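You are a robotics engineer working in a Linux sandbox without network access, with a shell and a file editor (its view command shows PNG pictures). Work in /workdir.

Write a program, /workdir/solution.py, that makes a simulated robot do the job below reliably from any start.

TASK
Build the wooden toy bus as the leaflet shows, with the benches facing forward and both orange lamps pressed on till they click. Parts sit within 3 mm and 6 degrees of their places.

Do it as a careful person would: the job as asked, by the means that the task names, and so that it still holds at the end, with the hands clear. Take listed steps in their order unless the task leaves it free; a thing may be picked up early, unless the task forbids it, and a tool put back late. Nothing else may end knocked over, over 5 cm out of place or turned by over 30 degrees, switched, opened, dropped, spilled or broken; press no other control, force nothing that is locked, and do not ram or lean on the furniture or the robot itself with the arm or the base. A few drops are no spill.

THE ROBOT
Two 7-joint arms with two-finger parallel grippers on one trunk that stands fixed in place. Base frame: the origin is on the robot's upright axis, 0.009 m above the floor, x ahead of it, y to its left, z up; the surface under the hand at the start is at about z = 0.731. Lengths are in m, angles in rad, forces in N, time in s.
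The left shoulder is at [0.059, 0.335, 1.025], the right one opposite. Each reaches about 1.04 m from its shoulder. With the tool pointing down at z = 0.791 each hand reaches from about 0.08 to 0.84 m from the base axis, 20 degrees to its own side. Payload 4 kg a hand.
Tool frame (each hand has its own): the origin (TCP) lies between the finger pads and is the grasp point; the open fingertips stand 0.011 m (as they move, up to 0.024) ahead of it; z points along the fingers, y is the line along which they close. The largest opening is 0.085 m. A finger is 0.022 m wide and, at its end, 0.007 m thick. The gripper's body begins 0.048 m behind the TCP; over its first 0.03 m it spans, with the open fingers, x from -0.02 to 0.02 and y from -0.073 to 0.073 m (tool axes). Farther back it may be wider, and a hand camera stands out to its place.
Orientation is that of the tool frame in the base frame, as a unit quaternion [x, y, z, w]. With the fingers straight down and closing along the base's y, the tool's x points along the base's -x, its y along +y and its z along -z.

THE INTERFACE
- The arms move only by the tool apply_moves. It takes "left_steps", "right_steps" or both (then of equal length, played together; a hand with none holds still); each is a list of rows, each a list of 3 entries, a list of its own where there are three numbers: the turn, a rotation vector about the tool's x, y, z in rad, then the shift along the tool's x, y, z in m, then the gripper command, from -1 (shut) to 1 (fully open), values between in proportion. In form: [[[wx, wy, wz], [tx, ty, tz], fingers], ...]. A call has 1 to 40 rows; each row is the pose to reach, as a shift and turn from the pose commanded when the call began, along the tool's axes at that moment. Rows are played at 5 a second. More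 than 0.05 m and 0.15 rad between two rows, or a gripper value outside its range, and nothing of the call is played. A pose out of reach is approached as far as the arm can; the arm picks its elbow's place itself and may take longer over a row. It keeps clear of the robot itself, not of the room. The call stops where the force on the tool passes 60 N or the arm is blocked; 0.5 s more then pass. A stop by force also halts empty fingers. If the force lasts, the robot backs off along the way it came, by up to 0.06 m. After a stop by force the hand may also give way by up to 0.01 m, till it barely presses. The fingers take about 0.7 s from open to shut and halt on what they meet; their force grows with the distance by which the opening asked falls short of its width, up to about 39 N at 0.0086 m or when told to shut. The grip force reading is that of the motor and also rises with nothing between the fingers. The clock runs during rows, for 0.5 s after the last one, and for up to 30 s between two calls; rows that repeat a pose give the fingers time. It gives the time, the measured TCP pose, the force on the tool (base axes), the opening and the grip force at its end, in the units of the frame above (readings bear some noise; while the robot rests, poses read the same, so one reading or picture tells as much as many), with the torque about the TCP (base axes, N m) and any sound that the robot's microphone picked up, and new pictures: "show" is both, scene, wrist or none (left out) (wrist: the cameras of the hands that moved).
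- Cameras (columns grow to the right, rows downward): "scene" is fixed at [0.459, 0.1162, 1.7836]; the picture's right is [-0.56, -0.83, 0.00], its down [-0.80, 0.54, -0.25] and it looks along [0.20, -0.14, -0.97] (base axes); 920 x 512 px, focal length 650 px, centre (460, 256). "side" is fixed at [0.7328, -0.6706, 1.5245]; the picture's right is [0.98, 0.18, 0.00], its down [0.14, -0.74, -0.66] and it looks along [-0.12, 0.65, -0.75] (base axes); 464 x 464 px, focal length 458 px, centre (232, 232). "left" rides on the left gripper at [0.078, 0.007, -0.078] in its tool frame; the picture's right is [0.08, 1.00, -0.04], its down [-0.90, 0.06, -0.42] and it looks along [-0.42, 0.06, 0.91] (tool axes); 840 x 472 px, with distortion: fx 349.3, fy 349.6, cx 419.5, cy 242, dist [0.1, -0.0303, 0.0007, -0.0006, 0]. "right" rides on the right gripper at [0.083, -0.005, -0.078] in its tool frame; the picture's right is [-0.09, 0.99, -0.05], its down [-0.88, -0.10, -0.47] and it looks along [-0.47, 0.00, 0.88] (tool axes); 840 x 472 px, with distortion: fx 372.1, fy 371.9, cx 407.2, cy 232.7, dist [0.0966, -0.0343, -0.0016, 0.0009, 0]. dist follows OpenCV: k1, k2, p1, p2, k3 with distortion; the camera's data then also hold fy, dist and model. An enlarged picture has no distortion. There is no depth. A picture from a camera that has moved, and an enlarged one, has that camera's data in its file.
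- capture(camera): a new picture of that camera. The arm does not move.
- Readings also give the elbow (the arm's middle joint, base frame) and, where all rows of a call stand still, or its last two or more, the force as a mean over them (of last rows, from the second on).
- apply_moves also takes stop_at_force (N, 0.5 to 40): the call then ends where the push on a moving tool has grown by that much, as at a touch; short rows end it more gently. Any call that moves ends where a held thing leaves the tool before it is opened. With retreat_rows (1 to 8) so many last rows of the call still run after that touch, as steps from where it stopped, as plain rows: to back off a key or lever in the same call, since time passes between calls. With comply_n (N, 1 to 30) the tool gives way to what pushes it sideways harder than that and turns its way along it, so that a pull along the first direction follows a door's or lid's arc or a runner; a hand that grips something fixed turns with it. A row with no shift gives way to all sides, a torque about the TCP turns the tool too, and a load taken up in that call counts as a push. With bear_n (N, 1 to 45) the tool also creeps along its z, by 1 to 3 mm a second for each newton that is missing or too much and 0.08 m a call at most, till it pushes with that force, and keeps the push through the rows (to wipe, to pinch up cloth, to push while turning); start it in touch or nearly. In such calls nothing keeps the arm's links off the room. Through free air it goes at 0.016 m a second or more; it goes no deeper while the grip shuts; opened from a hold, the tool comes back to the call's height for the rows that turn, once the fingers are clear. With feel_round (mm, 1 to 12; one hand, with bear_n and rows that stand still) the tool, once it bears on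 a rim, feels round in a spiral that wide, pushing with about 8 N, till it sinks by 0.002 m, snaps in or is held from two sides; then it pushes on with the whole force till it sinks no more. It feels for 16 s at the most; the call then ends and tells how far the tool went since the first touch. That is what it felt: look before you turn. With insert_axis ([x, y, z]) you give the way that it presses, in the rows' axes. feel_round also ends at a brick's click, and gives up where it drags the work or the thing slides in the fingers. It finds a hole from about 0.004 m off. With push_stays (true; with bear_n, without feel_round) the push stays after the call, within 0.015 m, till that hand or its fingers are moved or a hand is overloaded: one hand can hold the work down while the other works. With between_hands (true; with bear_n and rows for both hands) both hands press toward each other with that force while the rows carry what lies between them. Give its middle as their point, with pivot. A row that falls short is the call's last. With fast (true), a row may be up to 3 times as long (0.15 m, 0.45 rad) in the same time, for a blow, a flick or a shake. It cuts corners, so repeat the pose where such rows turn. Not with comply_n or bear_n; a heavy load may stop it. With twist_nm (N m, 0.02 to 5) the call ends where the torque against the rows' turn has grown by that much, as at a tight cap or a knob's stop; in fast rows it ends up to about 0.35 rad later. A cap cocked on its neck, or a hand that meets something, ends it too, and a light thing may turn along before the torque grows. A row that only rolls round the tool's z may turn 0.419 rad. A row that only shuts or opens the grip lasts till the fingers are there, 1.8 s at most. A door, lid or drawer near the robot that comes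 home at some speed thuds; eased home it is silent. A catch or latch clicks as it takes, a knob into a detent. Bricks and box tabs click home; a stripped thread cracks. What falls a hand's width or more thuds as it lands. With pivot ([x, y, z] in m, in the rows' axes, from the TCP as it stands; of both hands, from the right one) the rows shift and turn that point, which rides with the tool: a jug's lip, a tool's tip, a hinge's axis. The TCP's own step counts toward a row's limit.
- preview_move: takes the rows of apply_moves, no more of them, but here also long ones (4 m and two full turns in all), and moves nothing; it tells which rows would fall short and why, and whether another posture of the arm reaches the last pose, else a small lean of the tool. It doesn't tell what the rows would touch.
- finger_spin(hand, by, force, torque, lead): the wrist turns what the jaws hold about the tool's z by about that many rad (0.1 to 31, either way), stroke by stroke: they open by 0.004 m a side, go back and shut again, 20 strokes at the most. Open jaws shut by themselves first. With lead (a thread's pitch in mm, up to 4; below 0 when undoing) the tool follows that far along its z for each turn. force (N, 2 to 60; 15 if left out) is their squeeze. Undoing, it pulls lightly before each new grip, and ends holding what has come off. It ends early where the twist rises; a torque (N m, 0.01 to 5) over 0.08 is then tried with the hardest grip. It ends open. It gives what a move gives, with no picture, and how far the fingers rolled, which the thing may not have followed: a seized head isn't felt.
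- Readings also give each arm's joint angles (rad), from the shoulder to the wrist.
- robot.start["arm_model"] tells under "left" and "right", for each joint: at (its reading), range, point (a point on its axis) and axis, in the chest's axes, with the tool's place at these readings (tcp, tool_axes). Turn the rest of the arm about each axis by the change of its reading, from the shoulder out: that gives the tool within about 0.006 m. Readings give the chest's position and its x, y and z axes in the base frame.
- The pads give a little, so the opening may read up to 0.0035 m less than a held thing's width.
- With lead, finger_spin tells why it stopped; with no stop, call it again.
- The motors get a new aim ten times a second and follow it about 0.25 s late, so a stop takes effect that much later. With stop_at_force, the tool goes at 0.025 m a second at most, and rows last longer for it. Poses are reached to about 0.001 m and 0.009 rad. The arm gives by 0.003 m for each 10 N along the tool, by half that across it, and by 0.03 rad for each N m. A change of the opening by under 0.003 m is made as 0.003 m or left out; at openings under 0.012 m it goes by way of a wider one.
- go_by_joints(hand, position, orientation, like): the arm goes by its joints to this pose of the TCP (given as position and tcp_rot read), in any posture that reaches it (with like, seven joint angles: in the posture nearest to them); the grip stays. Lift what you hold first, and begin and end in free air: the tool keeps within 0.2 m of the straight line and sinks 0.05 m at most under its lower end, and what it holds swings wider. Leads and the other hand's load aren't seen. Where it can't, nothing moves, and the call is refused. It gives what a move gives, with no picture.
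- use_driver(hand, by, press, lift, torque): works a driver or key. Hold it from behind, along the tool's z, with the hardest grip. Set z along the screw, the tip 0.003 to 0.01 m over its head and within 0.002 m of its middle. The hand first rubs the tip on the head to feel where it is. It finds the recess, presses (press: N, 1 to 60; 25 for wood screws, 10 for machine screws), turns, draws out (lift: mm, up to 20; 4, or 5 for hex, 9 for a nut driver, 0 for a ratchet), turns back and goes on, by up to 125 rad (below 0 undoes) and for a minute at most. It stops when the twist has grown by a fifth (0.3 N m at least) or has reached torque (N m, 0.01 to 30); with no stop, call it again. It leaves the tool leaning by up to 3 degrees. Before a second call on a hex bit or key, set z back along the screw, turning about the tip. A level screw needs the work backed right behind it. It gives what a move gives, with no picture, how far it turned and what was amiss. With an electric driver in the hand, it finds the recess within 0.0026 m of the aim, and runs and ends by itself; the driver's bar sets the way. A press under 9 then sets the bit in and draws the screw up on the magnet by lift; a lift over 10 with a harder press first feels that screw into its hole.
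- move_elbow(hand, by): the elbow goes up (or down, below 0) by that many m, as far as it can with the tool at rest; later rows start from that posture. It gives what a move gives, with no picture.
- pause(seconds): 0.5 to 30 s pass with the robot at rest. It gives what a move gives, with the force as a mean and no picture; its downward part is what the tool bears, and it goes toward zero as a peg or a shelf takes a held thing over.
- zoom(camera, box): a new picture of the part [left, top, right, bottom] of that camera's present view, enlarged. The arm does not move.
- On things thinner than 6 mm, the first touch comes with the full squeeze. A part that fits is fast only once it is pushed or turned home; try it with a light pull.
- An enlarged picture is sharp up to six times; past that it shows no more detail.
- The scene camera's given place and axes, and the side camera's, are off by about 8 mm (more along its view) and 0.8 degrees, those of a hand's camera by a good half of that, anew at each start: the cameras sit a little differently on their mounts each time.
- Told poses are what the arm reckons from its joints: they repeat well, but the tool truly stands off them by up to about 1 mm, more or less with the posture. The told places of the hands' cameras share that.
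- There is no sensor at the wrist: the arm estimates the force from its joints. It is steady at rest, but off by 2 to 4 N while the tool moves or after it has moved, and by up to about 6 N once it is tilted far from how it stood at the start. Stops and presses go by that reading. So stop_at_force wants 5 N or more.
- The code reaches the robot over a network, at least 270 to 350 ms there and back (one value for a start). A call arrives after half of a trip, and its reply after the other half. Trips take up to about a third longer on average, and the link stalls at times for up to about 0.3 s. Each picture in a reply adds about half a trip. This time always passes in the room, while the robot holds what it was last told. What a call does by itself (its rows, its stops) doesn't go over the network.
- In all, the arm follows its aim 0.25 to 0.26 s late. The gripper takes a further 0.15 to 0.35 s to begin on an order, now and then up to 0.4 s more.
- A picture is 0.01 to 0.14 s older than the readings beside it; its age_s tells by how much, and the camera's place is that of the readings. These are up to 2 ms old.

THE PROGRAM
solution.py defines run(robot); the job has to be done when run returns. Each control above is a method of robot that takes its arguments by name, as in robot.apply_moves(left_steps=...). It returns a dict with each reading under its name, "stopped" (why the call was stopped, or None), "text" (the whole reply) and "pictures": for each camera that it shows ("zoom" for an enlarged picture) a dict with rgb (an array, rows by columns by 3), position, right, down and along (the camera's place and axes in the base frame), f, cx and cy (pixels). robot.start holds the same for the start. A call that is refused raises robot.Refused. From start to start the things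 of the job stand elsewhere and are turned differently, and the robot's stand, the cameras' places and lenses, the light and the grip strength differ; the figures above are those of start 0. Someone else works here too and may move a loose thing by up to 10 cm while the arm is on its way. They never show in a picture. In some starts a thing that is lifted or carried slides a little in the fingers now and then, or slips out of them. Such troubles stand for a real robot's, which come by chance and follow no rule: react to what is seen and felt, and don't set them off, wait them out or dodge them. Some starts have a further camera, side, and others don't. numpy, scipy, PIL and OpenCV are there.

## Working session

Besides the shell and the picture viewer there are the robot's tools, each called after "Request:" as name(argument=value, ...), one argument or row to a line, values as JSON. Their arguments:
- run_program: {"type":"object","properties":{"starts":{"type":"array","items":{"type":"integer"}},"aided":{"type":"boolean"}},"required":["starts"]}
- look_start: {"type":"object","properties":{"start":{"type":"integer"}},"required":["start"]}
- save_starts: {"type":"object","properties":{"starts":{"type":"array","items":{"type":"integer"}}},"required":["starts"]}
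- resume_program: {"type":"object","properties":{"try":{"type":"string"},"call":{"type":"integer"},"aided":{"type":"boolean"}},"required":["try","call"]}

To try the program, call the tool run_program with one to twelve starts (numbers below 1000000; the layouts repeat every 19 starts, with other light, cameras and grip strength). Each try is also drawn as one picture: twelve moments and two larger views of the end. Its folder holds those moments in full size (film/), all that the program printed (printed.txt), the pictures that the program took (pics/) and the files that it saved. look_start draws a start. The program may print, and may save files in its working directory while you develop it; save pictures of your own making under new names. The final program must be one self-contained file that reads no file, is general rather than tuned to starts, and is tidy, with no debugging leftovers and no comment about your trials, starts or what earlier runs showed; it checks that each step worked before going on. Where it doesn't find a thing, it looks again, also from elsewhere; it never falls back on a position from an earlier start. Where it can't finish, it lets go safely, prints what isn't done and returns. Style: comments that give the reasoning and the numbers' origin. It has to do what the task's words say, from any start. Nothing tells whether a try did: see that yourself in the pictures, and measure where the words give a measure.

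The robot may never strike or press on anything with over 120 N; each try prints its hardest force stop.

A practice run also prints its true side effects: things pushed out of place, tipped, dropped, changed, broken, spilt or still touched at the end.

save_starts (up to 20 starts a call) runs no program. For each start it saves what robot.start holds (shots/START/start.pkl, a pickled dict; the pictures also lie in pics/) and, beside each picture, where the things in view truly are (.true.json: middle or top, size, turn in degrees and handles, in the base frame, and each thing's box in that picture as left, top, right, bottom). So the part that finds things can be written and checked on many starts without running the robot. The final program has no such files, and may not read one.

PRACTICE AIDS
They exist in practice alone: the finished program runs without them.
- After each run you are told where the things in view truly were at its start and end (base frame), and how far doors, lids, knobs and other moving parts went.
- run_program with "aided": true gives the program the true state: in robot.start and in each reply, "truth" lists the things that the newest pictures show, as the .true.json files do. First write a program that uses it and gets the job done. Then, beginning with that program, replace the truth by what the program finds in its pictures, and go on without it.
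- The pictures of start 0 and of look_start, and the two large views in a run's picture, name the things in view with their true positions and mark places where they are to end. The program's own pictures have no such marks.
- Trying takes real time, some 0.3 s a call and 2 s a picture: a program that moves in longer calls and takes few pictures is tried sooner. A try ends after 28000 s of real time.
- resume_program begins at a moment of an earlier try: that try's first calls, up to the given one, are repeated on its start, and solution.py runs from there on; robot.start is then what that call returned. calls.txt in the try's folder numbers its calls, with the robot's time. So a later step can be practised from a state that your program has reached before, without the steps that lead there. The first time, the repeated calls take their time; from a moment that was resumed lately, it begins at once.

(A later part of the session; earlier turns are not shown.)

```bash
cd /workdir && ls && wc -l src/* dev/*.py && cat mk.sh && cat src/10_geometry.py src/20_shapes.py src/25_models.py
```

```text
dev
mk.sh
mont.py
pics
runs
shots
solution.py
src
start0
tr.py
   102 src/10_geometry.py
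   209 src/20_shapes.py
   184 src/25_models.py
   258 src/30_vision.py
    99 src/35_cameras.py
   134 src/40_arm.py
   145 src/50_workplace.py
   204 src/60_planning.py
   337 src/70_job.py
    45 dev/base0.py
    34 dev/debug.py
    19 dev/hooks.py
    36 dev/kin.py
    38 dev/lib.py
    39 dev/meas.py
    29 dev/p1.py
    67 dev/p2.py
    82 dev/p3.py
    31 dev/p4.py
    33 dev/pl.py
     5 dev/t1.py
    12 dev/t2.py
    19 dev/t3.py
    28 dev/t4.py
    14 dev/t5.py
     4 dev/t6.py
    19 dev/v1.py
    21 dev/v2.py
    19 dev/v3.py
    30 dev/v4.py
  2296 total
#!/bin/sh
cd /workdir; if [ "$1" = final ]; then cat src/*.py > solution.py; else cat src/*.py dev/debug.py dev/hooks.py $@ > solution.py; fi; python3 -c "import ast;ast.parse(open('solution.py').read())"
import collections
import functools
import itertools
import operator

import cv2
import numpy as np
from scipy import ndimage
from scipy.optimize import linear_sum_assignment
from scipy.spatial import ConvexHull, cKDTree
from scipy.spatial.transform import Rotation

MM = 0.001
X, Y, Z = np.eye(3)
first = operator.itemgetter(0)


# ---------------------------------------------------------------------------
# Poses: 4 x 4 matrices that take a thing's own coordinates to its parent's.
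# ---------------------------------------------------------------------------

def rotation(vector):
    return cv2.Rodrigues(np.asarray(vector, float))[0]


def rotation_vector(matrix):
    skew = np.array([matrix[2, 1] - matrix[1, 2], matrix[0, 2] - matrix[2, 0],
                     matrix[1, 0] - matrix[0, 1]]) / 2
    cosine = (matrix[0, 0] + matrix[1, 1] + matrix[2, 2] - 1) / 2
    if cosine < -0.9:  # Near a half turn the quick formula loses the axis.
        return Rotation.from_matrix(matrix[:3, :3]).as_rotvec()
    sine = np.sqrt(skew @ skew) + 1e-12
    return skew * np.arctan2(sine, cosine) / sine


def frame(axes=None, origin=(0, 0, 0)):
    pose = np.eye(4)
    if axes is not None:
        pose[:3, :3] = axes
    pose[:3, 3] = origin
    return pose


def turn(vector, origin=(0, 0, 0)):
    return frame(rotation(vector), origin)


def inverse(pose):
    return frame(pose[:3, :3].T, -pose[:3, :3].T @ pose[:3, 3])


def apply(pose, points):
    return points @ pose[:3, :3].T + pose[:3, 3]


def shifted(pose, by):
    return frame(pose[:3, :3], pose[:3, 3] + by)


def nudged(pose, twist):
    """The pose shifted by twist[:3] and turned about its origin by twist[3:]."""
    return frame(rotation(twist[3:]) @ pose[:3, :3], pose[:3, 3] + twist[:3])


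def about(centre, twist):
    """The motion that turns by twist[3:] about a point and shifts by twist[:3]."""
    return turn(twist[3:], centre + twist[:3]) @ frame(origin=-centre)


def twist_between(start, end):
    return np.concatenate([end[:3, 3] - start[:3, 3],
                           rotation_vector(end[:3, :3] @ start[:3, :3].T)])


def length(vectors):
    return np.linalg.norm(vectors, axis=-1)


def unit(vectors):
    return vectors / (length(vectors)[..., None] + 1e-12)


def heading(pose):
    return np.arctan2(pose[1, 0], pose[0, 0])


def straight(start, end, step=0.04, swing=0.13):
    """Poses from start (left out) to end, within a row's limits (0.05 m, 0.15 rad)."""
    twist = twist_between(start, end)
    count = int(max(length(twist[:3]) / step, length(twist[3:]) / swing)) + 1
    return [nudged(start, twist * i / count) for i in range(1, count + 1)]


def camera_pose(picture):
    axes = np.column_stack([picture["right"], picture["down"], picture["along"]])
    return frame(Rotation.from_matrix(axes).as_matrix(), picture["position"])


class Setback(Exception):
    """A step did not work out; the caller looks again and tries anew."""


# ---------------------------------------------------------------------------
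# Shapes: every thing is a few convex blocks. The same blocks give the edges
# that the cameras look for, tell what hides what, and serve as obstacles.
# ---------------------------------------------------------------------------

class Block:
    """A convex solid through a stack of corner rings (mm), its edges rounded by bevel."""

    def __init__(self, colour, rings, bevel=0.0):
        rings = np.array(rings, float) * MM
        self.colour, self.bevel = colour, bevel * MM
        self.corners = rings.reshape(-1, 3)
        self.middle = self.corners.mean(axis=0)
        self.radius = length(self.corners - self.middle).max()
        index = np.arange(len(self.corners)).reshape(rings.shape[:2])
        onward = np.roll(index, -1, axis=1)
        sides = np.stack([index[:-1], onward[:-1], onward[1:], index[1:]], axis=-1)
        self.faces = [index[0], index[-1], *sides.reshape(-1, 4)]
        normals, beside = [], {}
        for face in self.faces:
            a, b, c = self.corners[face[:3]]
            normal = np.cross(b - a, c - a) / MM ** 2
            normals.append(unit(normal * np.sign(normal @ (a - self.middle))))
            for pair in zip(face, np.roll(face, -1)):
                beside.setdefault(tuple(sorted(pair)), []).append(normals[-1])
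        self.normals = np.array(normals)
        self.offsets = (self.corners @ self.normals.T).max(axis=0)
        self.edges = [(*self.corners[list(pair)], *both) for pair, both in beside.items()]

    def distance(self, points):
        """Negative inside; outside never more than the true distance."""
        return (points @ self.normals.T - self.offsets).max(axis=1)

    def hides(self, points, eye):
        rays = eye - points
        near = length(np.cross(self.middle - points, unit(rays))) < self.radius
        room = self.offsets - points[near] @ self.normals.T
        rate = rays[near] @ self.normals.T + 1e-12
        enters = np.where(rate < 0, room / rate, 0).max(axis=1, initial=0)
        leaves = np.where(rate > 0, room / rate, 1).min(axis=1, initial=1)
        near[near] = (enters < leaves) & (leaves < 1)  # A camera's own housing hides nothing.
        return near

    def surface(self, spacing):
        """Rows of point and normal, on a grid over each face."""
        rows = []
        for face, normal in zip(self.faces, self.normals):
            corners = self.corners[face]
            along = unit(corners[1] - corners[0])
            axes = np.array([along, np.cross(normal, along)])
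            flat = (corners - corners[0]) @ axes.T
            grid = itertools.product(*(low + (high - low) * midpoints((high - low) / spacing)
                                       for low, high in zip(flat.min(axis=0), flat.max(axis=0))))
            points = corners[0] + np.array(list(grid)) @ axes
            rows += [(point, normal) for point in points[self.distance(points) < 1e-6]]
        return rows


def midpoints(count):
    count = max(1, round(count))
    return (np.arange(count) + 0.5) / count


def oblong(long, wide, z, x=0.0, y=0.0):
    return [(x + a * long / 2, y + b * wide / 2, z) for a, b in ((1, 1), (-1, 1), (-1, -1), (1, -1))]


def circle(diameter, z, x=0.0, y=0.0):
    angles = 2 * np.pi * midpoints(16 if diameter < 10 else 24)
    return [(x + diameter / 2 * np.cos(a), y + diameter / 2 * np.sin(a), z) for a in angles]


def box(colour, long, wide, low, high, x=0.0, y=0.0, bevel=0.0):
    return Block(colour, [oblong(long, wide, z, x, y) for z in (low, high)], bevel)


def turned(colour, profile, x=0.0, y=0.0):
    """A solid of revolution from (diameter, height) pairs."""
    return Block(colour, [circle(diameter, z, x, y) for diameter, z in profile])


def prism(colour, outline, axis, low, high, bevel=0.0):
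    """An outline in the two other coordinates, drawn out along an axis."""
    return Block(colour, [np.insert(np.array(outline, float), axis, end, axis=1)
                          for end in (low, high)], bevel)


class Shape:
    """Blocks, and marks (slots, holes, print) as pairs of outline and face normal."""

    def __init__(self, blocks, marks=(), spacing=2 * MM):
        self.blocks = blocks
        self.corners = np.vstack([block.corners for block in blocks])
        self.middle = (self.corners.min(axis=0) + self.corners.max(axis=0)) / 2
        self.radius = length(self.corners - self.middle).max()

        lines = [(edge, block.bevel, block.colour) for block in blocks for edge in block.edges]
        for outline, normal in marks:
            outline = np.array(outline) * MM
            lines += [((a, b, normal, normal), 0.0, "")
                      for a, b in zip(outline, np.roll(outline, 1, axis=0))]
        self.lines, bevels, colours = map(np.array, zip(*lines))
        shares = [midpoints(length(b - a) / spacing) for a, b, _, _ in self.lines]
        line = np.repeat(np.arange(len(lines)), [len(share) for share in shares])
        a, b, left, right = self.lines[line].transpose(1, 0, 2)
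        points = a + np.concatenate(shares)[:, None] * (b - a)
        # Where two blocks join there is no edge to be seen.
        free = np.minimum(self.distance(points + MM * (0.5 * left - 0.1 * right)),
                          self.distance(points + MM * (0.5 * right - 0.1 * left))) > 0
        self.line = line[free]
        self.edges = np.stack([points, unit(b - a), left, right])[:, free]
        self.bevels, self.edge_colours = bevels[self.line], colours[self.line]

        patches = [(row, block.colour) for block in blocks for row in block.surface(2 * spacing)]
        rows, colours = map(np.array, zip(*patches))
        free = self.distance(rows[:, 0] + 0.3 * MM * rows[:, 1]) > 0
        self.skin, self.skin_normals, self.skin_colours = rows[free, 0], rows[free, 1], colours[free]
        self.cloud = np.vstack([self.skin, self.edges[0, ::2], self.corners])

    def distance(self, points):
        return np.min([block.distance(points) for block in self.blocks], axis=0)


class Body:
    """A shape at a pose, in this start's size."""

    def __init__(self, shape, pose, scale=1.0):
        self.shape, self.pose, self.scale = shape, pose, scale
        self.middle = self.world(shape.middle)
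        self.radius = scale * shape.radius

    def at(self, pose):
        return Body(self.shape, pose, self.scale)

    def world(self, points):
        return apply(self.pose, self.scale * points)

    def local(self, points):
        return apply(inverse(self.pose), points) / self.scale

    def corners(self):
        return self.world(self.shape.corners)

    def cloud(self):
        return self.world(self.shape.cloud)

    def clearance(self, points):
        """How near the points come, up to 0.03 m."""
        points = self.local(points[length(points - self.middle) < self.radius + 0.03])
        return self.scale * min(
            block.distance(points[length(points - block.middle) < block.radius + 0.03])
            .min(initial=0.03) for block in self.shape.blocks)

    def hides(self, points, eye):
        hidden = np.zeros(len(points), bool)
        near = length(np.cross(self.middle - points, unit(eye - points))) < self.radius
        if near.any():
            points, eye = self.local(points[near]), self.local(eye)
            hidden[near] = np.any([block.hides(points, eye) for block in self.shape.blocks], axis=0)
        return hidden

    def in_sight(self, points, eye, others):
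        return ~np.any([body.hides(points, eye) for body in {self, *others}], axis=0)

    def may_hide(self, body, eye):
        towards, mine = body.middle - eye, self.middle - eye
        nearest = towards * np.clip(mine @ towards / (towards @ towards), 0, 1)
        return length(mine - nearest) < self.radius + body.radius

    def skin_from(self, eye, others=()):
        """Up to 300 points of the surface to be seen from the eye, and their colours."""
        shape = self.shape
        facing = (unit(self.local(eye) - shape.skin) * shape.skin_normals).sum(axis=1)
        index = np.flatnonzero(facing > 0.3)
        index = index[(midpoints(min(300, len(index))) * len(index)).astype(int)]
        points = self.world(shape.skin[index] + 0.3 * MM * shape.skin_normals[index])
        seen = self.in_sight(points, eye, others)
        return points[seen], shape.skin_colours[index[seen]]

    def edges_from(self, eye, others=()):
        """The edge points to be seen from the eye.

        Gives their places, the outward direction across each as the eye sees it, and their
        weights: outlines and marks count most, as a crease may not show at all.
        """
        shape = self.shape
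        points, along, left, right = shape.edges
        sight = unit(self.local(eye) - points)
        facing = np.array([(sight * side).sum(axis=1) for side in (left, right)])
        bend = (left * right).sum(axis=1)
        outline = facing[0] * facing[1] < 0
        mark = shape.edge_colours == ""
        inner = (facing.min(axis=0) > 0.15) & (mark | (bend < 0.9))
        index = np.flatnonzero(outline | inner)
        outward = unit(left + right)
        lifted = self.world(points[index] + 0.3 * MM * outward[index])
        index = index[self.in_sight(lifted, eye, others)]
        outward, bevel = outward[index], shape.bevels[index, None]
        across = unit(np.cross(along[index], sight[index]))
        across[(across * outward).sum(axis=1) < 0] *= -1
        core = points[index] - bevel * outward * np.sqrt(2 / (1 + bend[index, None]))
        places = core + bevel * np.where(outline[index, None], across, outward)
        return self.world(places), across @ self.pose[:3, :3].T, np.where(outline | mark, 1, 0.3)[index]




def moved(bodies, motion):
    return [body.at(motion @ body.pose) for body in bodies]
# ---------------------------------------------------------------------------
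# The kit. Sizes are in mm, measured in enlarged pictures from several sides, for
# a kit whose chassis is 286 mm long; the kit at hand is scaled to what is seen.
# Each part is described as it sits on the bus: x forward, z up, and the origin
# in the face that it rests on.
# ---------------------------------------------------------------------------

def tenon(wide, root, end, colour="wood"):
    neck = end - np.sign(end - root) * 2.8
    return Block(colour, [oblong(8, wide, root), oblong(8, wide, neck), oblong(4.8, wide - 3.2, end)])


def arch(wide, shoulder, top):
    return [(wide / 2, 0), *((wide / 2 * np.cos(a), shoulder + (top - shoulder) * np.sin(a))
                             for a in np.linspace(0, np.pi, 13)), (-wide / 2, 0)]


def on_both_faces(outline, axis, apart, z):
    """A level outline, stood up on two opposite faces at the height z."""
    upright = np.array(outline)[:, :2] + (0, z)
    return [(np.insert(upright, axis, way * apart / 2, axis=1), way * np.eye(3)[axis])
            for way in (1, -1)]


BENCH_PLACES = (-100, -60, -20, 20)  # Along the chassis, from the rear.
LAMP_PLACES = ((104, 38, 0), (104, -38, 0))
LUGGAGE_PLACES = (-63, -23, 17, 59)  # Along the roof, from the rear.
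DECK_HEIGHT = 44 * MM


def chassis_shape():
    pegs = [(x, y) for x in BENCH_PLACES for y in (25, -25)]
    pegs += [(72, 0), (108, 0), *(place[:2] for place in LAMP_PLACES)]
    tyre = ((46, 49.5), (52, 52.3), (52, 62.5), (46, 65.3))
    wheels = [Block("black", [[(x + a, way * y, b - 18) for a, b, _ in circle(diameter, 0)]
                              for diameter, y in tyre]) for x in (-84, 92) for way in (1, -1)]
    return Shape([box("red", 286, 94, -20, 0, bevel=0.5), *wheels,
                  *(turned("wood", [(8, 0), (8, 7.8), (5.5, 10.2)], *at) for at in pegs)],
                 [(oblong(8.6, wide, 0, x), Z) for x, wide in ((-132, 60.5), (50, 50.5), (130, 30.5))])


def roof_shape():
    return Shape([box("yellow", 246, 100, 0, 8, bevel=0.5),
                  *(box("blue", 157, 8, 8, 24, y=y, bevel=1.5) for y in (46, -46)),
                  *(Block("wood", [oblong(10, 10, 8, x), oblong(10, 10, 15.2, x), oblong(6.6, 6.6, 18.2, x)])
                    for x in LUGGAGE_PLACES)],
                 [(oblong(8.8, wide, 8, x), Z)
                  for x, wide in ((-110, 34.7), (-91, 40.7), (91, 40.7), (109, 30.5))])


class Part:
    """A kind of part: its shape, and how it is handled.

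    turns: in how many ways, turned about z, it fits its seat and looks the same.
    depth: how far it slides onto its pegs or into its slot.
    rests: the directions in it that can point down where it lies loose, the usual one first.
    holds: where to pinch it, as point, closing axis, width, bite (how far the fingertips
        pass the point) and a cost that ranks the holds.
    """

    def __init__(self, shape, turns, depth, rests, holds):
        self.shape, self.turns, self.depth = shape, turns, depth * MM
        self.rests, self.holds = unit(np.array(rests, float)), holds

    def alike(self, pose):
        return [pose @ turn(2 * np.pi * i / self.turns * Z) for i in range(self.turns)]

    def lying(self, rest, level, scale):
        """The part on that side, on a level surface."""
        axis = unit(np.cross(rest, -Z) + 1e-6 * Y)
        body = Body(self.shape, turn(axis * np.arccos(-rest[2])), scale)
        return body.at(shifted(body.pose, (level - body.corners()[:, 2].min()) * Z))


def bench(colour):
    shape = Shape([box(colour, 28, 86, 0, 18, x=-2, bevel=0.8), box(colour, 9, 86, 18, 46, x=-11.5, bevel=2)],
                  [*on_both_faces(circle(15.5, 0), 1, 86, 9), *((circle(8.6, 0, y=y), -Z) for y in (25, -25))])
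    return Part(shape, 1, 10, [-Z, -X, (28, 0, 19), X, Y, -Y],
                [((-11.5, 0, 35), X, 9, 10, 0), ((-5, 0, 14), Y, 86, 9, 1),
                 *(((-11.5, y, 34), X, 9, 11, 0.6) for y in (30, -30)),
                 *(((4, y, 9), Z, 18, 8, 0.6) for y in (0, 30, -30))])


def panel(colour, foot, marks):
    shape = Shape([box(colour, 8, 86, 0, 80, bevel=0.8), tenon(foot, 0, -13), tenon(40, 80, 92)], marks)
    return Part(shape, 2, 13, [X], [((0, 0, 72), X, 8, 11, 0), ((0, 0, 62), Y, 86, 11, 1),
                                    ((0, 0, 86), Y, 40, 4, 1.5)])


CHASSIS = chassis_shape()
RACK = Shape([box("wood", 196, 96, 0, 20, bevel=0.5)])
RACK_PLACES = {"back panel": (-84, 0, 20), "windscreen": (-42, 0, 20), "ladder": (0, 0, 101),
               "grille": (42, 0, 20), "sign": (84, 0, 20)}  # Each slot is cut for its own part.
LEAFLET = Shape([prism("white", [(0, 0), (140, 252), (180, 0)], 1, -200, 200)], spacing=6 * MM)

LAMP = Part(Shape([turned("orange", [(16, 0), (16, 18), (11, 22.6)])], [(circle(8.4, 0), -Z)], 1.2 * MM),
            24, 10, [X, -Z, Z], [((0, 0, 12), Y, 16, 7, 0), ((0, 0, 11.3), Z, 22.6, 5, 0.5)])
PARTS = {
    **{colour + " bench": bench(colour) for colour in ("red", "yellow", "blue", "green")},
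    "left lamp": LAMP,
    "right lamp": LAMP,
    "bonnet": Part(Shape([prism("blue", arch(45.8, 22, 35.8), 0, -30.9, 30.9)],
                         [(circle(8.6, 0, x), -Z) for x in (18, -18)]),
                   2, 10, [-Z, Z, Y, X],
                   [((0, 0, 21), X, 61.8, 10, 0), ((-14, 0, 16), Y, 45.8, 9, 0.2)]),
    "grille": Part(Shape([prism("silver", arch(46, 26, 40), 0, -4, 4), tenon(30, 0, -13)]),
                   2, 13, [X], [((0, 0, 18), Y, 46, 11, 0), ((0, 0, 29), X, 8, 8, 0)]),
    "back panel": panel("green", 60, on_both_faces(circle(66, 0), 0, 8, 40)),
    "windscreen": panel("white", 50, [mark for y in (19.8, -19.8) for mark in
                                      on_both_faces(oblong(32, 30, 0, y), 0, 8, 56.5)]),
    "roof": Part(roof_shape(), 1, 12, [-Z],
                 [((-3, 0, 13), X, 50, 3.5, 0), *(((0, y, 17), Y, 8, 7, 0.3) for y in (46, -46))]),
    "drum": Part(Shape([turned("red", [(32, 0), (32, 31)]), turned("white", [(33.2, 31), (33.2, 34.3)])],
                       [(circle(14.6, 0), -Z)]),
                 24, 10, [-Z, X, Z], [((0, 0, 22), Y, 33, 10, 0)]),
    "trunk": Part(Shape([box("brown", 22, 48, 0, 34, bevel=1.8)], [(oblong(10.6, 10.6, 0), -Z)]),
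                  2, 10, [-Z, X, Y, Z],
                  [((0, 0, 23), X, 22, 10, 0), ((0, 0, 23), Y, 48, 10, 0.1), ((0, 0, 17), Z, 34, 9, 0.3)]),
    "bale": Part(Shape([box("straw", 28, 42, 0, 24, bevel=2),
                        Block("straw", [oblong(28, 42, 24), oblong(22, 42, 32)]),
                        Block("straw", [oblong(22, 42, 32), oblong(4, 44, 39)])],
                       [(oblong(10.6, 10.6, 0), -Z)]),
                 2, 10, [-Z, X, Y],
                 [((0, 0, 18), X, 28, 9, 0.1), ((0, 0, 23), Y, 43, 10, 0)]),
    "churn": Part(Shape([turned("silver", [(30, 0), (30, 28), (18, 36)]), turned("silver", [(18, 36), (18, 41)]),
                         turned("silver", [(22, 41), (22, 45)])], [(circle(14.6, 0), -Z)]),
                  24, 10, [-Z, X, Z], [((0, 0, 20), Y, 30, 9, 0)]),
    "ladder": Part(Shape([box("orange", 8, 50, 0, 18, bevel=1), tenon(34, 0, -95, "orange")],
                         [mark for z in range(5) for mark in on_both_faces(oblong(22, 11, 0), 0, 8, -11.5 - 16 * z)]),
                   2, 95, [X], [((0, 0, 10), X, 8, 7.5, 0), ((0, 0, 10), Y, 50, 7.5, 0)]),
    "sign": Part(Shape([box("red", 8, 80, 0, 26, bevel=1), tenon(30, 0, -8)]),
                 2, 8, [X], [((0, 0, 16), X, 8, 10, 0), ((0, 0, 14), Y, 80, 10, 0.6)]),
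}

# The leaflet's steps 2 to 8 in their order, each part with its seat on the chassis.
ROOF_X, ROOF_TOP = -41, 88
SEATS = {
    **{colour + " bench": (x, 0, 0) for colour, x in zip(("green", "red", "blue", "yellow"), BENCH_PLACES)},
    "left lamp": LAMP_PLACES[0], "right lamp": LAMP_PLACES[1],
    "bonnet": (90, 0, 0), "grille": (130, 0, 0),
    "back panel": (-132, 0, 0), "windscreen": (50, 0, 0),
    "roof": (ROOF_X, 0, 80),
    **{name: (ROOF_X + x, 0, ROOF_TOP) for name, x in zip(("drum", "trunk", "bale", "churn"), LUGGAGE_PLACES)},
    "ladder": (ROOF_X - 110, 0, ROOF_TOP), "sign": (ROOF_X + 109, 0, ROOF_TOP),
}


def fingertip(opening):
    """How far the tips stand ahead of the TCP: each finger swings on a link of 57.5 mm."""
    return np.sqrt(0.0575 ** 2 - (opening / 2 - 0.0057) ** 2) - 0.033


def pads(opening_mm):
    """The two finger pads: 22 x 37.5 x 6.5 mm, their corners rounded by 5.4 mm."""
    inner, tip = opening_mm / 2, fingertip(opening_mm * MM) / MM
    half = [(11, tip - 37.5), *((5.6 + 5.4 * np.cos(a), tip - 5.4 + 5.4 * np.sin(a))
                                for a in np.linspace(0, np.pi / 2, 5))]
    outline = half + [(-x, z) for x, z in half[::-1]]
    return [prism("black", outline, 1, way * inner, way * (inner + 6.5)) for way in (1, -1)]


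@functools.cache
def hand_shape(opening_mm):
    """Fingers, body, camera and wrist in the tool frame, traced from pictures of the hand."""
    inner, tip = opening_mm / 2, fingertip(opening_mm * MM) / MM
    links = [(inner, tip - 37), (inner + 15, tip - 37), (inner + 33, tip - 45),
             (66 + opening_mm / 16, -61 - opening_mm / 3), (40, -100), (0, -80)]
    links = np.array(links)[ConvexHull(links).vertices]
    blocks = [*pads(opening_mm), box("black", 40, 50, -102, -48),
              box("black", 26, 36, -122, -83, x=-43), box("black", 44, 42, -130, -78, x=82),
              box("white", 44, 96, -170, -135, x=58), turned("white", [(76, -101), (94, -355)])]
    for way in (1, -1):
        blocks += [box("black", 15, 7.5, tip - 38, tip - 6, y=way * (inner + 10.25)),
                   prism("black", links * (way, 1), 0, -18, 18)]
    return Shape(blocks, spacing=8 * MM)


OPEN_PADS = Shape(pads(85.2), spacing=1.5 * MM)


def hand(pose, opening):
    return Body(hand_shape(round(opening / MM)), pose)
```

```bash
cd /workdir && cat src/30_vision.py src/35_cameras.py
```

```text
# ---------------------------------------------------------------------------
# Seeing: colours tell roughly where a thing is, its edges tell exactly.
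# ---------------------------------------------------------------------------

# Hue and its tolerance in degrees, then the ranges of saturation and of brightness.
# They are wide, because glare pales the paint and the hand shades it.
PAINTS = {
    "red": (2, 17, 0.35, 1, 0.15, 1),
    "orange": (25, 13, 0.55, 1, 0.3, 1),
    "yellow": (46, 14, 0.4, 1, 0.3, 1),
    "green": (130, 30, 0.22, 1, 0.1, 1),
    "blue": (220, 25, 0.3, 1, 0.1, 1),
    "brown": (25, 25, 0.2, 1, 0.1, 0.7),
    "straw": (40, 16, 0.25, 0.65, 0.3, 1),
    "wood": (32, 22, 0.25, 0.65, 0.3, 1),
    "silver": (0, 360, 0, 0.16, 0.28, 1),
    "white": (0, 360, 0, 0.15, 0.45, 1),
    "black": (0, 360, 0, 1, 0, 0.25),
    "table": (120, 50, 0.13, 0.5, 0.2, 1),
}


class View:
    """A picture without distortion, its camera's pose, and the bodies that blind it."""

    def __init__(self, rgb, pose, focal, centre, blinds=()):
        self.rgb, self.pose, self.focal, self.centre = rgb, pose, focal, centre
        self.blinds = list(blinds)
        self.size = np.array(rgb.shape[1::-1])
        self.layers = {}

    @property
    def eye(self):
        return self.pose[:3, 3]

    def project(self, points):
        seen = (points - self.eye) @ self.pose[:3, :3]
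        return self.centre + self.focal * seen[..., :2] / np.maximum(seen[..., 2:], 1e-3)

    def on_level(self, pixels, z):
        rays = np.insert((pixels - self.centre) / self.focal, 2, 1, axis=-1) @ self.pose[:3, :3].T
        return self.eye + rays * (z - self.eye[2]) / np.minimum(rays[..., 2:], -1e-3)

    def shows(self, points):
        pixels = self.project(points)
        return ((pixels >= 3) & (pixels < self.size - 3)).all(axis=-1)

    def grain(self, point):
        """The size of a pixel at that point."""
        return length(point - self.eye) / self.focal

    def sample(self, image, points):
        pixels = self.project(points).astype(np.float32)
        if not pixels.size:
            return np.zeros(pixels.shape[:-1] + image.shape[2:])
        values = cv2.remap(image, pixels.reshape(len(pixels), -1, 2), None, cv2.INTER_LINEAR,
                           borderMode=cv2.BORDER_REPLICATE)
        return values.reshape(pixels.shape[:-1] + image.shape[2:])

    def lab(self, blur=1):
        level = int(np.clip(round(np.log2(blur)), 0, 3))
        if level not in self.layers:
            lab = cv2.cvtColor(self.rgb, cv2.COLOR_RGB2Lab)
            self.layers[level] = cv2.GaussianBlur(lab, (0, 0), 0.7 * 2 ** level)
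        return self.layers[level]

    def paint(self, colour):
        """How much each pixel looks like that paint, from 0 to 1."""
        if colour not in self.layers:
            hue, tolerance, pale, rich, dark, bright = PAINTS[colour]
            h, s, v = cv2.split(cv2.cvtColor(cv2.blur(self.rgb, (3, 3)), cv2.COLOR_RGB2HSV))
            misses = ((np.abs((h - hue + 180) % 360 - 180) - tolerance) / 8 + 0.5,
                      np.maximum(pale - s, s - rich) / 0.08, np.maximum(dark - v, v - bright) / 0.15)
            self.layers[colour] = np.prod(np.clip(1 - np.array(misses), 0, 1), axis=0)
        return self.layers[colour]

    def close_up(self, point, cell, cells):
        """The view turned to the point, with pixels of the size cell there, and which are real."""
        along = unit(point - self.eye)
        right = unit(np.cross(self.pose[:3, 1], along))
        pose = frame(np.column_stack([right, np.cross(along, right), along]), self.eye)
        steps = cell * np.arange(-cells, cells + 1)
        grid = point + steps[:, None] * right + steps[:, None, None] * pose[:3, 1]
        smooth = cv2.blur(self.rgb, (int(cell / self.grain(point)) | 1,) * 2)
        return View(self.sample(smooth, grid), pose, length(point - self.eye) / cell,
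                    np.array([cells, cells])), self.shows(grid)

    def screens(self, body, others):
        return [other for other in (*others, *self.blinds) if other.may_hide(body, self.eye)]

    def edges(self, body, others, blinded=True):
        screens = self.screens(body, others) if blinded else []
        points, across, weights = body.edges_from(self.eye, screens)
        inside = self.shows(points)
        return points[inside], across[inside], weights[inside]

    def skin(self, body, others):
        points, colours = body.skin_from(self.eye, self.screens(body, others))
        inside = self.shows(points)
        return points[inside], colours[inside]

    def edge_offsets(self, points, across, reach):
        """How far across each edge point the picture has its edge, and how clear that is."""
        if not len(points):
            return np.zeros(0), np.zeros(0)
        grain = self.grain(points.mean(axis=0))
        step = max(0.7 * grain, reach / 8)
        count = max(3, round(reach / step))
        offsets = step * np.arange(-count - 2, count + 3)
        lines = points[:, None] + offsets[:, None] * across[:, None]
        profile = self.sample(self.lab(step / grain), lines)
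        contrast = length(profile[:, 2:] - profile[:, :-2])
        before, here, after = contrast[:, :-2], contrast[:, 1:-1], contrast[:, 2:]
        # A parabola through each peak places it between the samples.
        offsets = offsets[2:-2] + step * (after - before) / np.maximum(
            2 * (2 * here - before - after), 1e-6)
        # The cameras' grain stays under 2 units of Lab.
        strength = ((here > before) & (here >= after) & (here > 2)) * here / (here + 8)
        best = np.arange(len(points)), np.argmax(
            strength * np.exp(-(offsets / (count * step)) ** 2), axis=1)
        return offsets[best] * (strength[best] > 0), strength[best]


def edge_rates(points, across, centre):
    """How far a twist about the centre moves each edge point across its edge."""
    return np.hstack([across, np.cross(points - centre, across)])


def robust_step(rates, offsets, weights, state, reach):
    """A Gauss-Newton step that discounts stray edges.

    The unknowns count in their own standard deviations, and state is where they stand.
    An edge point is trusted to 1 mm only, as its neighbours share its error.
    """
    step = np.zeros(len(state))
    for tolerance in reach * np.array([1, 0.5, 0.3, 0.25, 0.25, 0.25]):
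        trust = weights / (1 + ((offsets - rates @ step) / tolerance) ** 2) / MM ** 2
        step = np.linalg.solve(rates.T @ (rates * trust[:, None]) + np.eye(len(state)),
                               rates.T @ (trust * offsets) - state)
    return step


def fit(bodies, views, others, freedom, reach):
    """Move the bodies as one till their edges lie on those of the pictures.

    The columns of freedom are the twists that they may make, one standard deviation each.
    """
    state = np.zeros(6)
    centre = bodies[0].middle
    while reach > 0.7 * MM:
        rows = []
        for view, body in itertools.product(views, bodies):
            points, across, weights = view.edges(body, [*others, *bodies])
            offsets, strength = view.edge_offsets(points, across, reach)
            rows.append((edge_rates(points, across, centre) @ freedom, offsets, weights * strength))
        step = robust_step(*map(np.concatenate, zip(*rows)), state, reach)
        state += step
        bodies = moved(bodies, about(centre, freedom @ step))
        reach *= 0.7
    return bodies


def agreement(bodies, views, others):
    """How well the pictures bear the bodies out, from 0 to 1, by edges and by colour."""
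    found = sought = 0.0
    likeness = [np.zeros(3)]
    for view, body in itertools.product(views, bodies):
        points, across, weights = view.edges(body, [*others, *bodies])
        tolerance = max(0.7 * MM, 0.9 * view.grain(body.middle))
        offsets, strength = view.edge_offsets(points, across, 2.5 * tolerance)
        found += weights @ (np.minimum(2.5 * strength, 1) * np.exp(-(offsets / tolerance) ** 2))
        sought += weights.sum()
        points, colours = view.skin(body, [*others, *bodies])
        likeness += [view.sample(view.paint(colour), points[colours == colour])
                     for colour in set(colours)]
    # A few points count for little: a thing that is all but hidden is not borne out.
    return found / (sought + 5) * min(1.0, 0.25 + np.concatenate(likeness).mean())


def search(bodies, view, others, reach, angles):
    """Slide and turn the bodies on their level; gives (score, bodies) for each angle."""
    centre, radius = bodies[0].middle, bodies[0].radius
    cell = max(radius / 22, 0.8 * MM)
    span = int(reach / cell) + 1
    cells = int(max(length(body.middle - centre) + body.radius for body in bodies) / cell) + span + 4
    patch, real = view.close_up(centre, cell, cells)
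    # One layer for the edges of each of eight directions, and one for each paint.
    down, right = np.gradient(patch.lab(), axis=(0, 1))
    slopes = np.array([length(np.cos(a) * right + np.sin(a) * down) for a in np.pi * np.arange(8) / 8])
    steepest = slopes.max(axis=0) + 1e-6
    colours = sorted({colour for body in bodies for colour in body.shape.skin_colours})
    layers = np.array([*((slopes / steepest) ** 6 * steepest / (steepest + 4)),
                       *map(patch.paint, colours)], np.float32)
    layers[:, ~real] = 0.2  # Beyond the picture, nothing speaks for or against.
    windows = np.lib.stride_tricks.sliding_window_view(layers, (2 * span + 1,) * 2, axis=(1, 2))

    def total(layer, points, weights):
        column, row = np.clip(np.round(patch.project(points)).astype(int) - span, 0, 2 * (cells - span)).T
        return np.tensordot(weights / (weights.sum() + 5), windows[layer, row, column], 1)

    results = []
    for angle in angles:
        trial = moved(bodies, about(centre, np.array([0, 0, 0, 0, 0, angle])))
        screens = [view.screens(body, [*others, *trial]) for body in trial]
        points, across, weights, skin, paints = map(np.concatenate, zip(*(
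            body.edges_from(view.eye, screen) + body.skin_from(view.eye, screen)
            for body, screen in zip(trial, screens))))
        normal = patch.project(points + MM * across) - patch.project(points)
        direction = np.round(np.arctan2(normal[:, 1], normal[:, 0]) * 8 / np.pi).astype(int) % 8
        score = total(direction, points, weights) + 0.4 * total(
            8 + np.searchsorted(colours, paints), skin, np.ones(len(skin)))
        row, column = np.unravel_index(score.argmax(), score.shape)
        place = patch.on_level(patch.centre + (column - span, row - span), centre[2])
        results.append((score.max(), moved(trial, frame(origin=place - centre))))
    return results


def locate(bodies, view, others, freedom, reach):
    """The best pose within reach, in any heading, as (agreement, bodies).

    Benches, lamps, roof and chassis look nearly the same from both ends, so the best
    guess and its opposite are both fitted before they are compared.
    """
    results = search(bodies, view, others, reach, 2 * np.pi * np.arange(48) / 48)
    best = max(range(48), key=lambda i: results[i][0])
    opposite = max((i % 48 for i in range(best + 22, best + 27)), key=lambda i: results[i][0])
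    fits = [fit(results[i][1], [view], others, freedom, max(3 * MM, bodies[0].radius / 12))
            for i in (best, opposite)]
    return max(((agreement(fitted, [view], others), fitted) for fitted in fits), key=first)


def blobs(view, body, covered):
    """Places where the body's middle may be, by its colours alone, the likeliest first."""
    level = body.middle[2]
    size = 0.4 * body.radius / view.grain(view.on_level(view.size / 2, level))
    shrink = max(1.0, size / 3)
    lab = np.uint8(view.lab() + (0, 128, 128))
    # Green and silver are near the table's own colour: it counts how a spot stands out.
    around = cv2.medianBlur(lab, min(255, int(8 * size) | 1))
    contrast = np.minimum(length(lab - around.astype(np.float32)) / 8 + (size > 20), 1)
    for other in (*covered, *view.blinds):
        for block in other.shape.blocks:
            corners = other.world(block.corners)
            if ((corners - view.eye) @ view.pose[:3, 2]).min() > 0.01:
                cv2.fillConvexPoly(contrast, cv2.convexHull(np.int32(view.project(corners))), 0)
    _, colours = body.skin_from(body.middle + unit(X + Y + 4 * Z))
    heap = 1.0
    for colour in set(colours):
        small = cv2.resize((0.1 + view.paint(colour)) * contrast, None, fx=1 / shrink,
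                           fy=1 / shrink, interpolation=cv2.INTER_AREA)
        spot = (ndimage.gaussian_filter(small, size / shrink)
                - 0.8 * ndimage.gaussian_filter(small, 2.5 * size / shrink))
        heap = heap * np.maximum(spot, 0) ** np.mean(colours == colour)
    rows, columns = np.nonzero((heap == ndimage.maximum_filter(heap, 7)) & (heap > 0.005))
    order = np.argsort(-heap[rows, columns])
    return view.on_level((np.column_stack([columns, rows])[order] + 0.5) * shrink - 0.5, level)


class Camera:
    """A camera, with what has been learnt of its colour cast and of how it truly sits."""

    def __init__(self, robot, name, arm=None):
        self.robot, self.name, self.arm = robot, name, arm
        self.first = robot.start["pictures"][name]
        self.carried = inverse(self.carrier()) @ camera_pose(self.first)
        self.mount = np.eye(4)
        # The told places are off by about 8 mm and 0.8 degrees, a hand's by a good half of that.
        self.doubt = np.repeat([0.008, 0.014], 3) * (0.6 if arm else 1)
        self.gain = np.ones(3)

    def carrier(self):
        return self.arm.pose if self.arm else np.eye(4)

    def balance(self, seen, true):
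        self.gain *= unit(true) / unit(seen)

    def view_of(self, picture):
        return View(np.clip(picture["rgb"] * self.gain / 255, 0, 1).astype(np.float32),
                    camera_pose(picture) @ self.mount, picture["f"],
                    np.array([picture["cx"], picture["cy"]]) - 0.5,
                    [hand(self.arm.pose, self.arm.width)] if self.arm else [])

    def enlarge(self, low, high):
        box = [int(edge) for edge in (*low, *high)]
        return self.view_of(self.robot.zoom(camera=self.name, box=box)["pictures"]["zoom"])

    def shoot(self, points=None):
        """An enlarged picture of the points; of the whole field if none are given."""
        size = np.array(self.first["rgb"].shape[1::-1])
        if points is None:
            return self.enlarge((0, 0), size)
        seen = apply(inverse(self.carrier() @ self.carried @ self.mount), points)
        pixels = np.clip(self.first["f"] * seen[:, :2] / np.maximum(seen[:, 2:], 0.01)
                         + (self.first["cx"], self.first["cy"]), 0, size)
        half = size / 2 * np.clip(1.15 * (np.ptp(pixels, axis=0) / size).max(), 0.25, 1)
        middle = np.clip((pixels.min(axis=0) + pixels.max(axis=0)) / 2, half, size - half)
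        return self.enlarge(middle - half, middle + half)

    def overview(self):
        """The whole field, then its four overlapping quarters."""
        size = np.array(self.first["rgb"].shape[1::-1])
        return [self.shoot(), *(self.enlarge(size * corner, size * corner + size * 0.58)
                                for corner in itertools.product((0, 0.42), repeat=2))]


def table_colour(views):
    pixels = np.vstack([view.rgb[::6, ::6].reshape(-1, 3) for view in views])
    return np.median(pixels[pixels[:, 1] > np.maximum(1.02 * pixels[:, 0], pixels[:, 2])], axis=0)


def calibrate(sightings):
    """Find the chassis' pose and size and the cameras' mounts, all at once.

    A sighting is a camera, its view and the chassis as found in that view alone.
    """
    cameras = list(dict.fromkeys(camera for camera, _, _ in sightings))
    last = sightings[-1][2]
    chassis = last.at(turn(heading(last.pose) * Z, last.pose[:3, 3]))
    told = [view.pose @ inverse(camera.mount) for camera, view, _ in sightings]
    # Each view has a slack of its own, as the tool stands up to 1 mm off its told pose.
    # At first that takes up all by which the view disagrees with the last.
    slack = np.array([twist_between(view.pose, chassis.pose @ inverse(found.pose) @ view.pose)
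                      for _, view, found in sightings])
    doubt = np.concatenate([[0.02, 0.02, 0.02, 0.001, 0.001, 0.1, 0.05],
                            *(camera.doubt for camera in cameras),
                            np.tile(np.repeat([0.5 * MM, 0.002], 3), len(sightings))])
    first_slack = 7 + 6 * len(cameras)
    total = np.concatenate([np.zeros(first_slack), slack.ravel()])
    for reach in MM * np.array([6, 6, 5, 4, 3, 2, 1.5, 1, 1, 1]):
        body = Body(CHASSIS, nudged(chassis.pose, total[:6]), chassis.scale + total[6])
        for camera, twist in zip(cameras, total[7:first_slack].reshape(-1, 6)):
            camera.mount = turn(twist[3:], twist[:3])
        rows = []
        for i, (camera, view, _) in enumerate(sightings):
            mount, own = 7 + 6 * cameras.index(camera), first_slack + 6 * i
            view.pose = nudged(told[i] @ camera.mount, total[own:own + 6])
            points, across, weights = view.edges(body, [])
            offsets, strength = view.edge_offsets(points, across, reach)
            own_axes = np.kron(np.eye(2), view.pose[:3, :3])
            rates = np.zeros((len(points), len(doubt)))
            rates[:, :6] = edge_rates(points, across, body.pose[:3, 3])
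            rates[:, 6] = ((points - body.pose[:3, 3]) * across).sum(axis=1)
            rates[:, own:own + 6] = -edge_rates(points, across, view.eye)
            rates[:, mount:mount + 6] = rates[:, own:own + 6] @ own_axes
            rows.append((rates * doubt, offsets, weights * strength))
            if camera.arm and reach < 4 * MM:
                # The open pads tie the camera to the fingers, whatever the arm's errors.
                fingers = Body(OPEN_PADS, view.pose @ inverse(camera.carried @ camera.mount))
                points, across, weights = view.edges(fingers, [], blinded=False)
                offsets, strength = view.edge_offsets(points, across, reach)
                rates = np.zeros((len(points), len(doubt)))
                rates[:, mount:mount + 6] = -edge_rates(points, across, view.eye) @ own_axes
                rows.append((rates * doubt, offsets, weights * strength))
        total += doubt * robust_step(*map(np.concatenate, zip(*rows)), total / doubt, reach)
    return body
```

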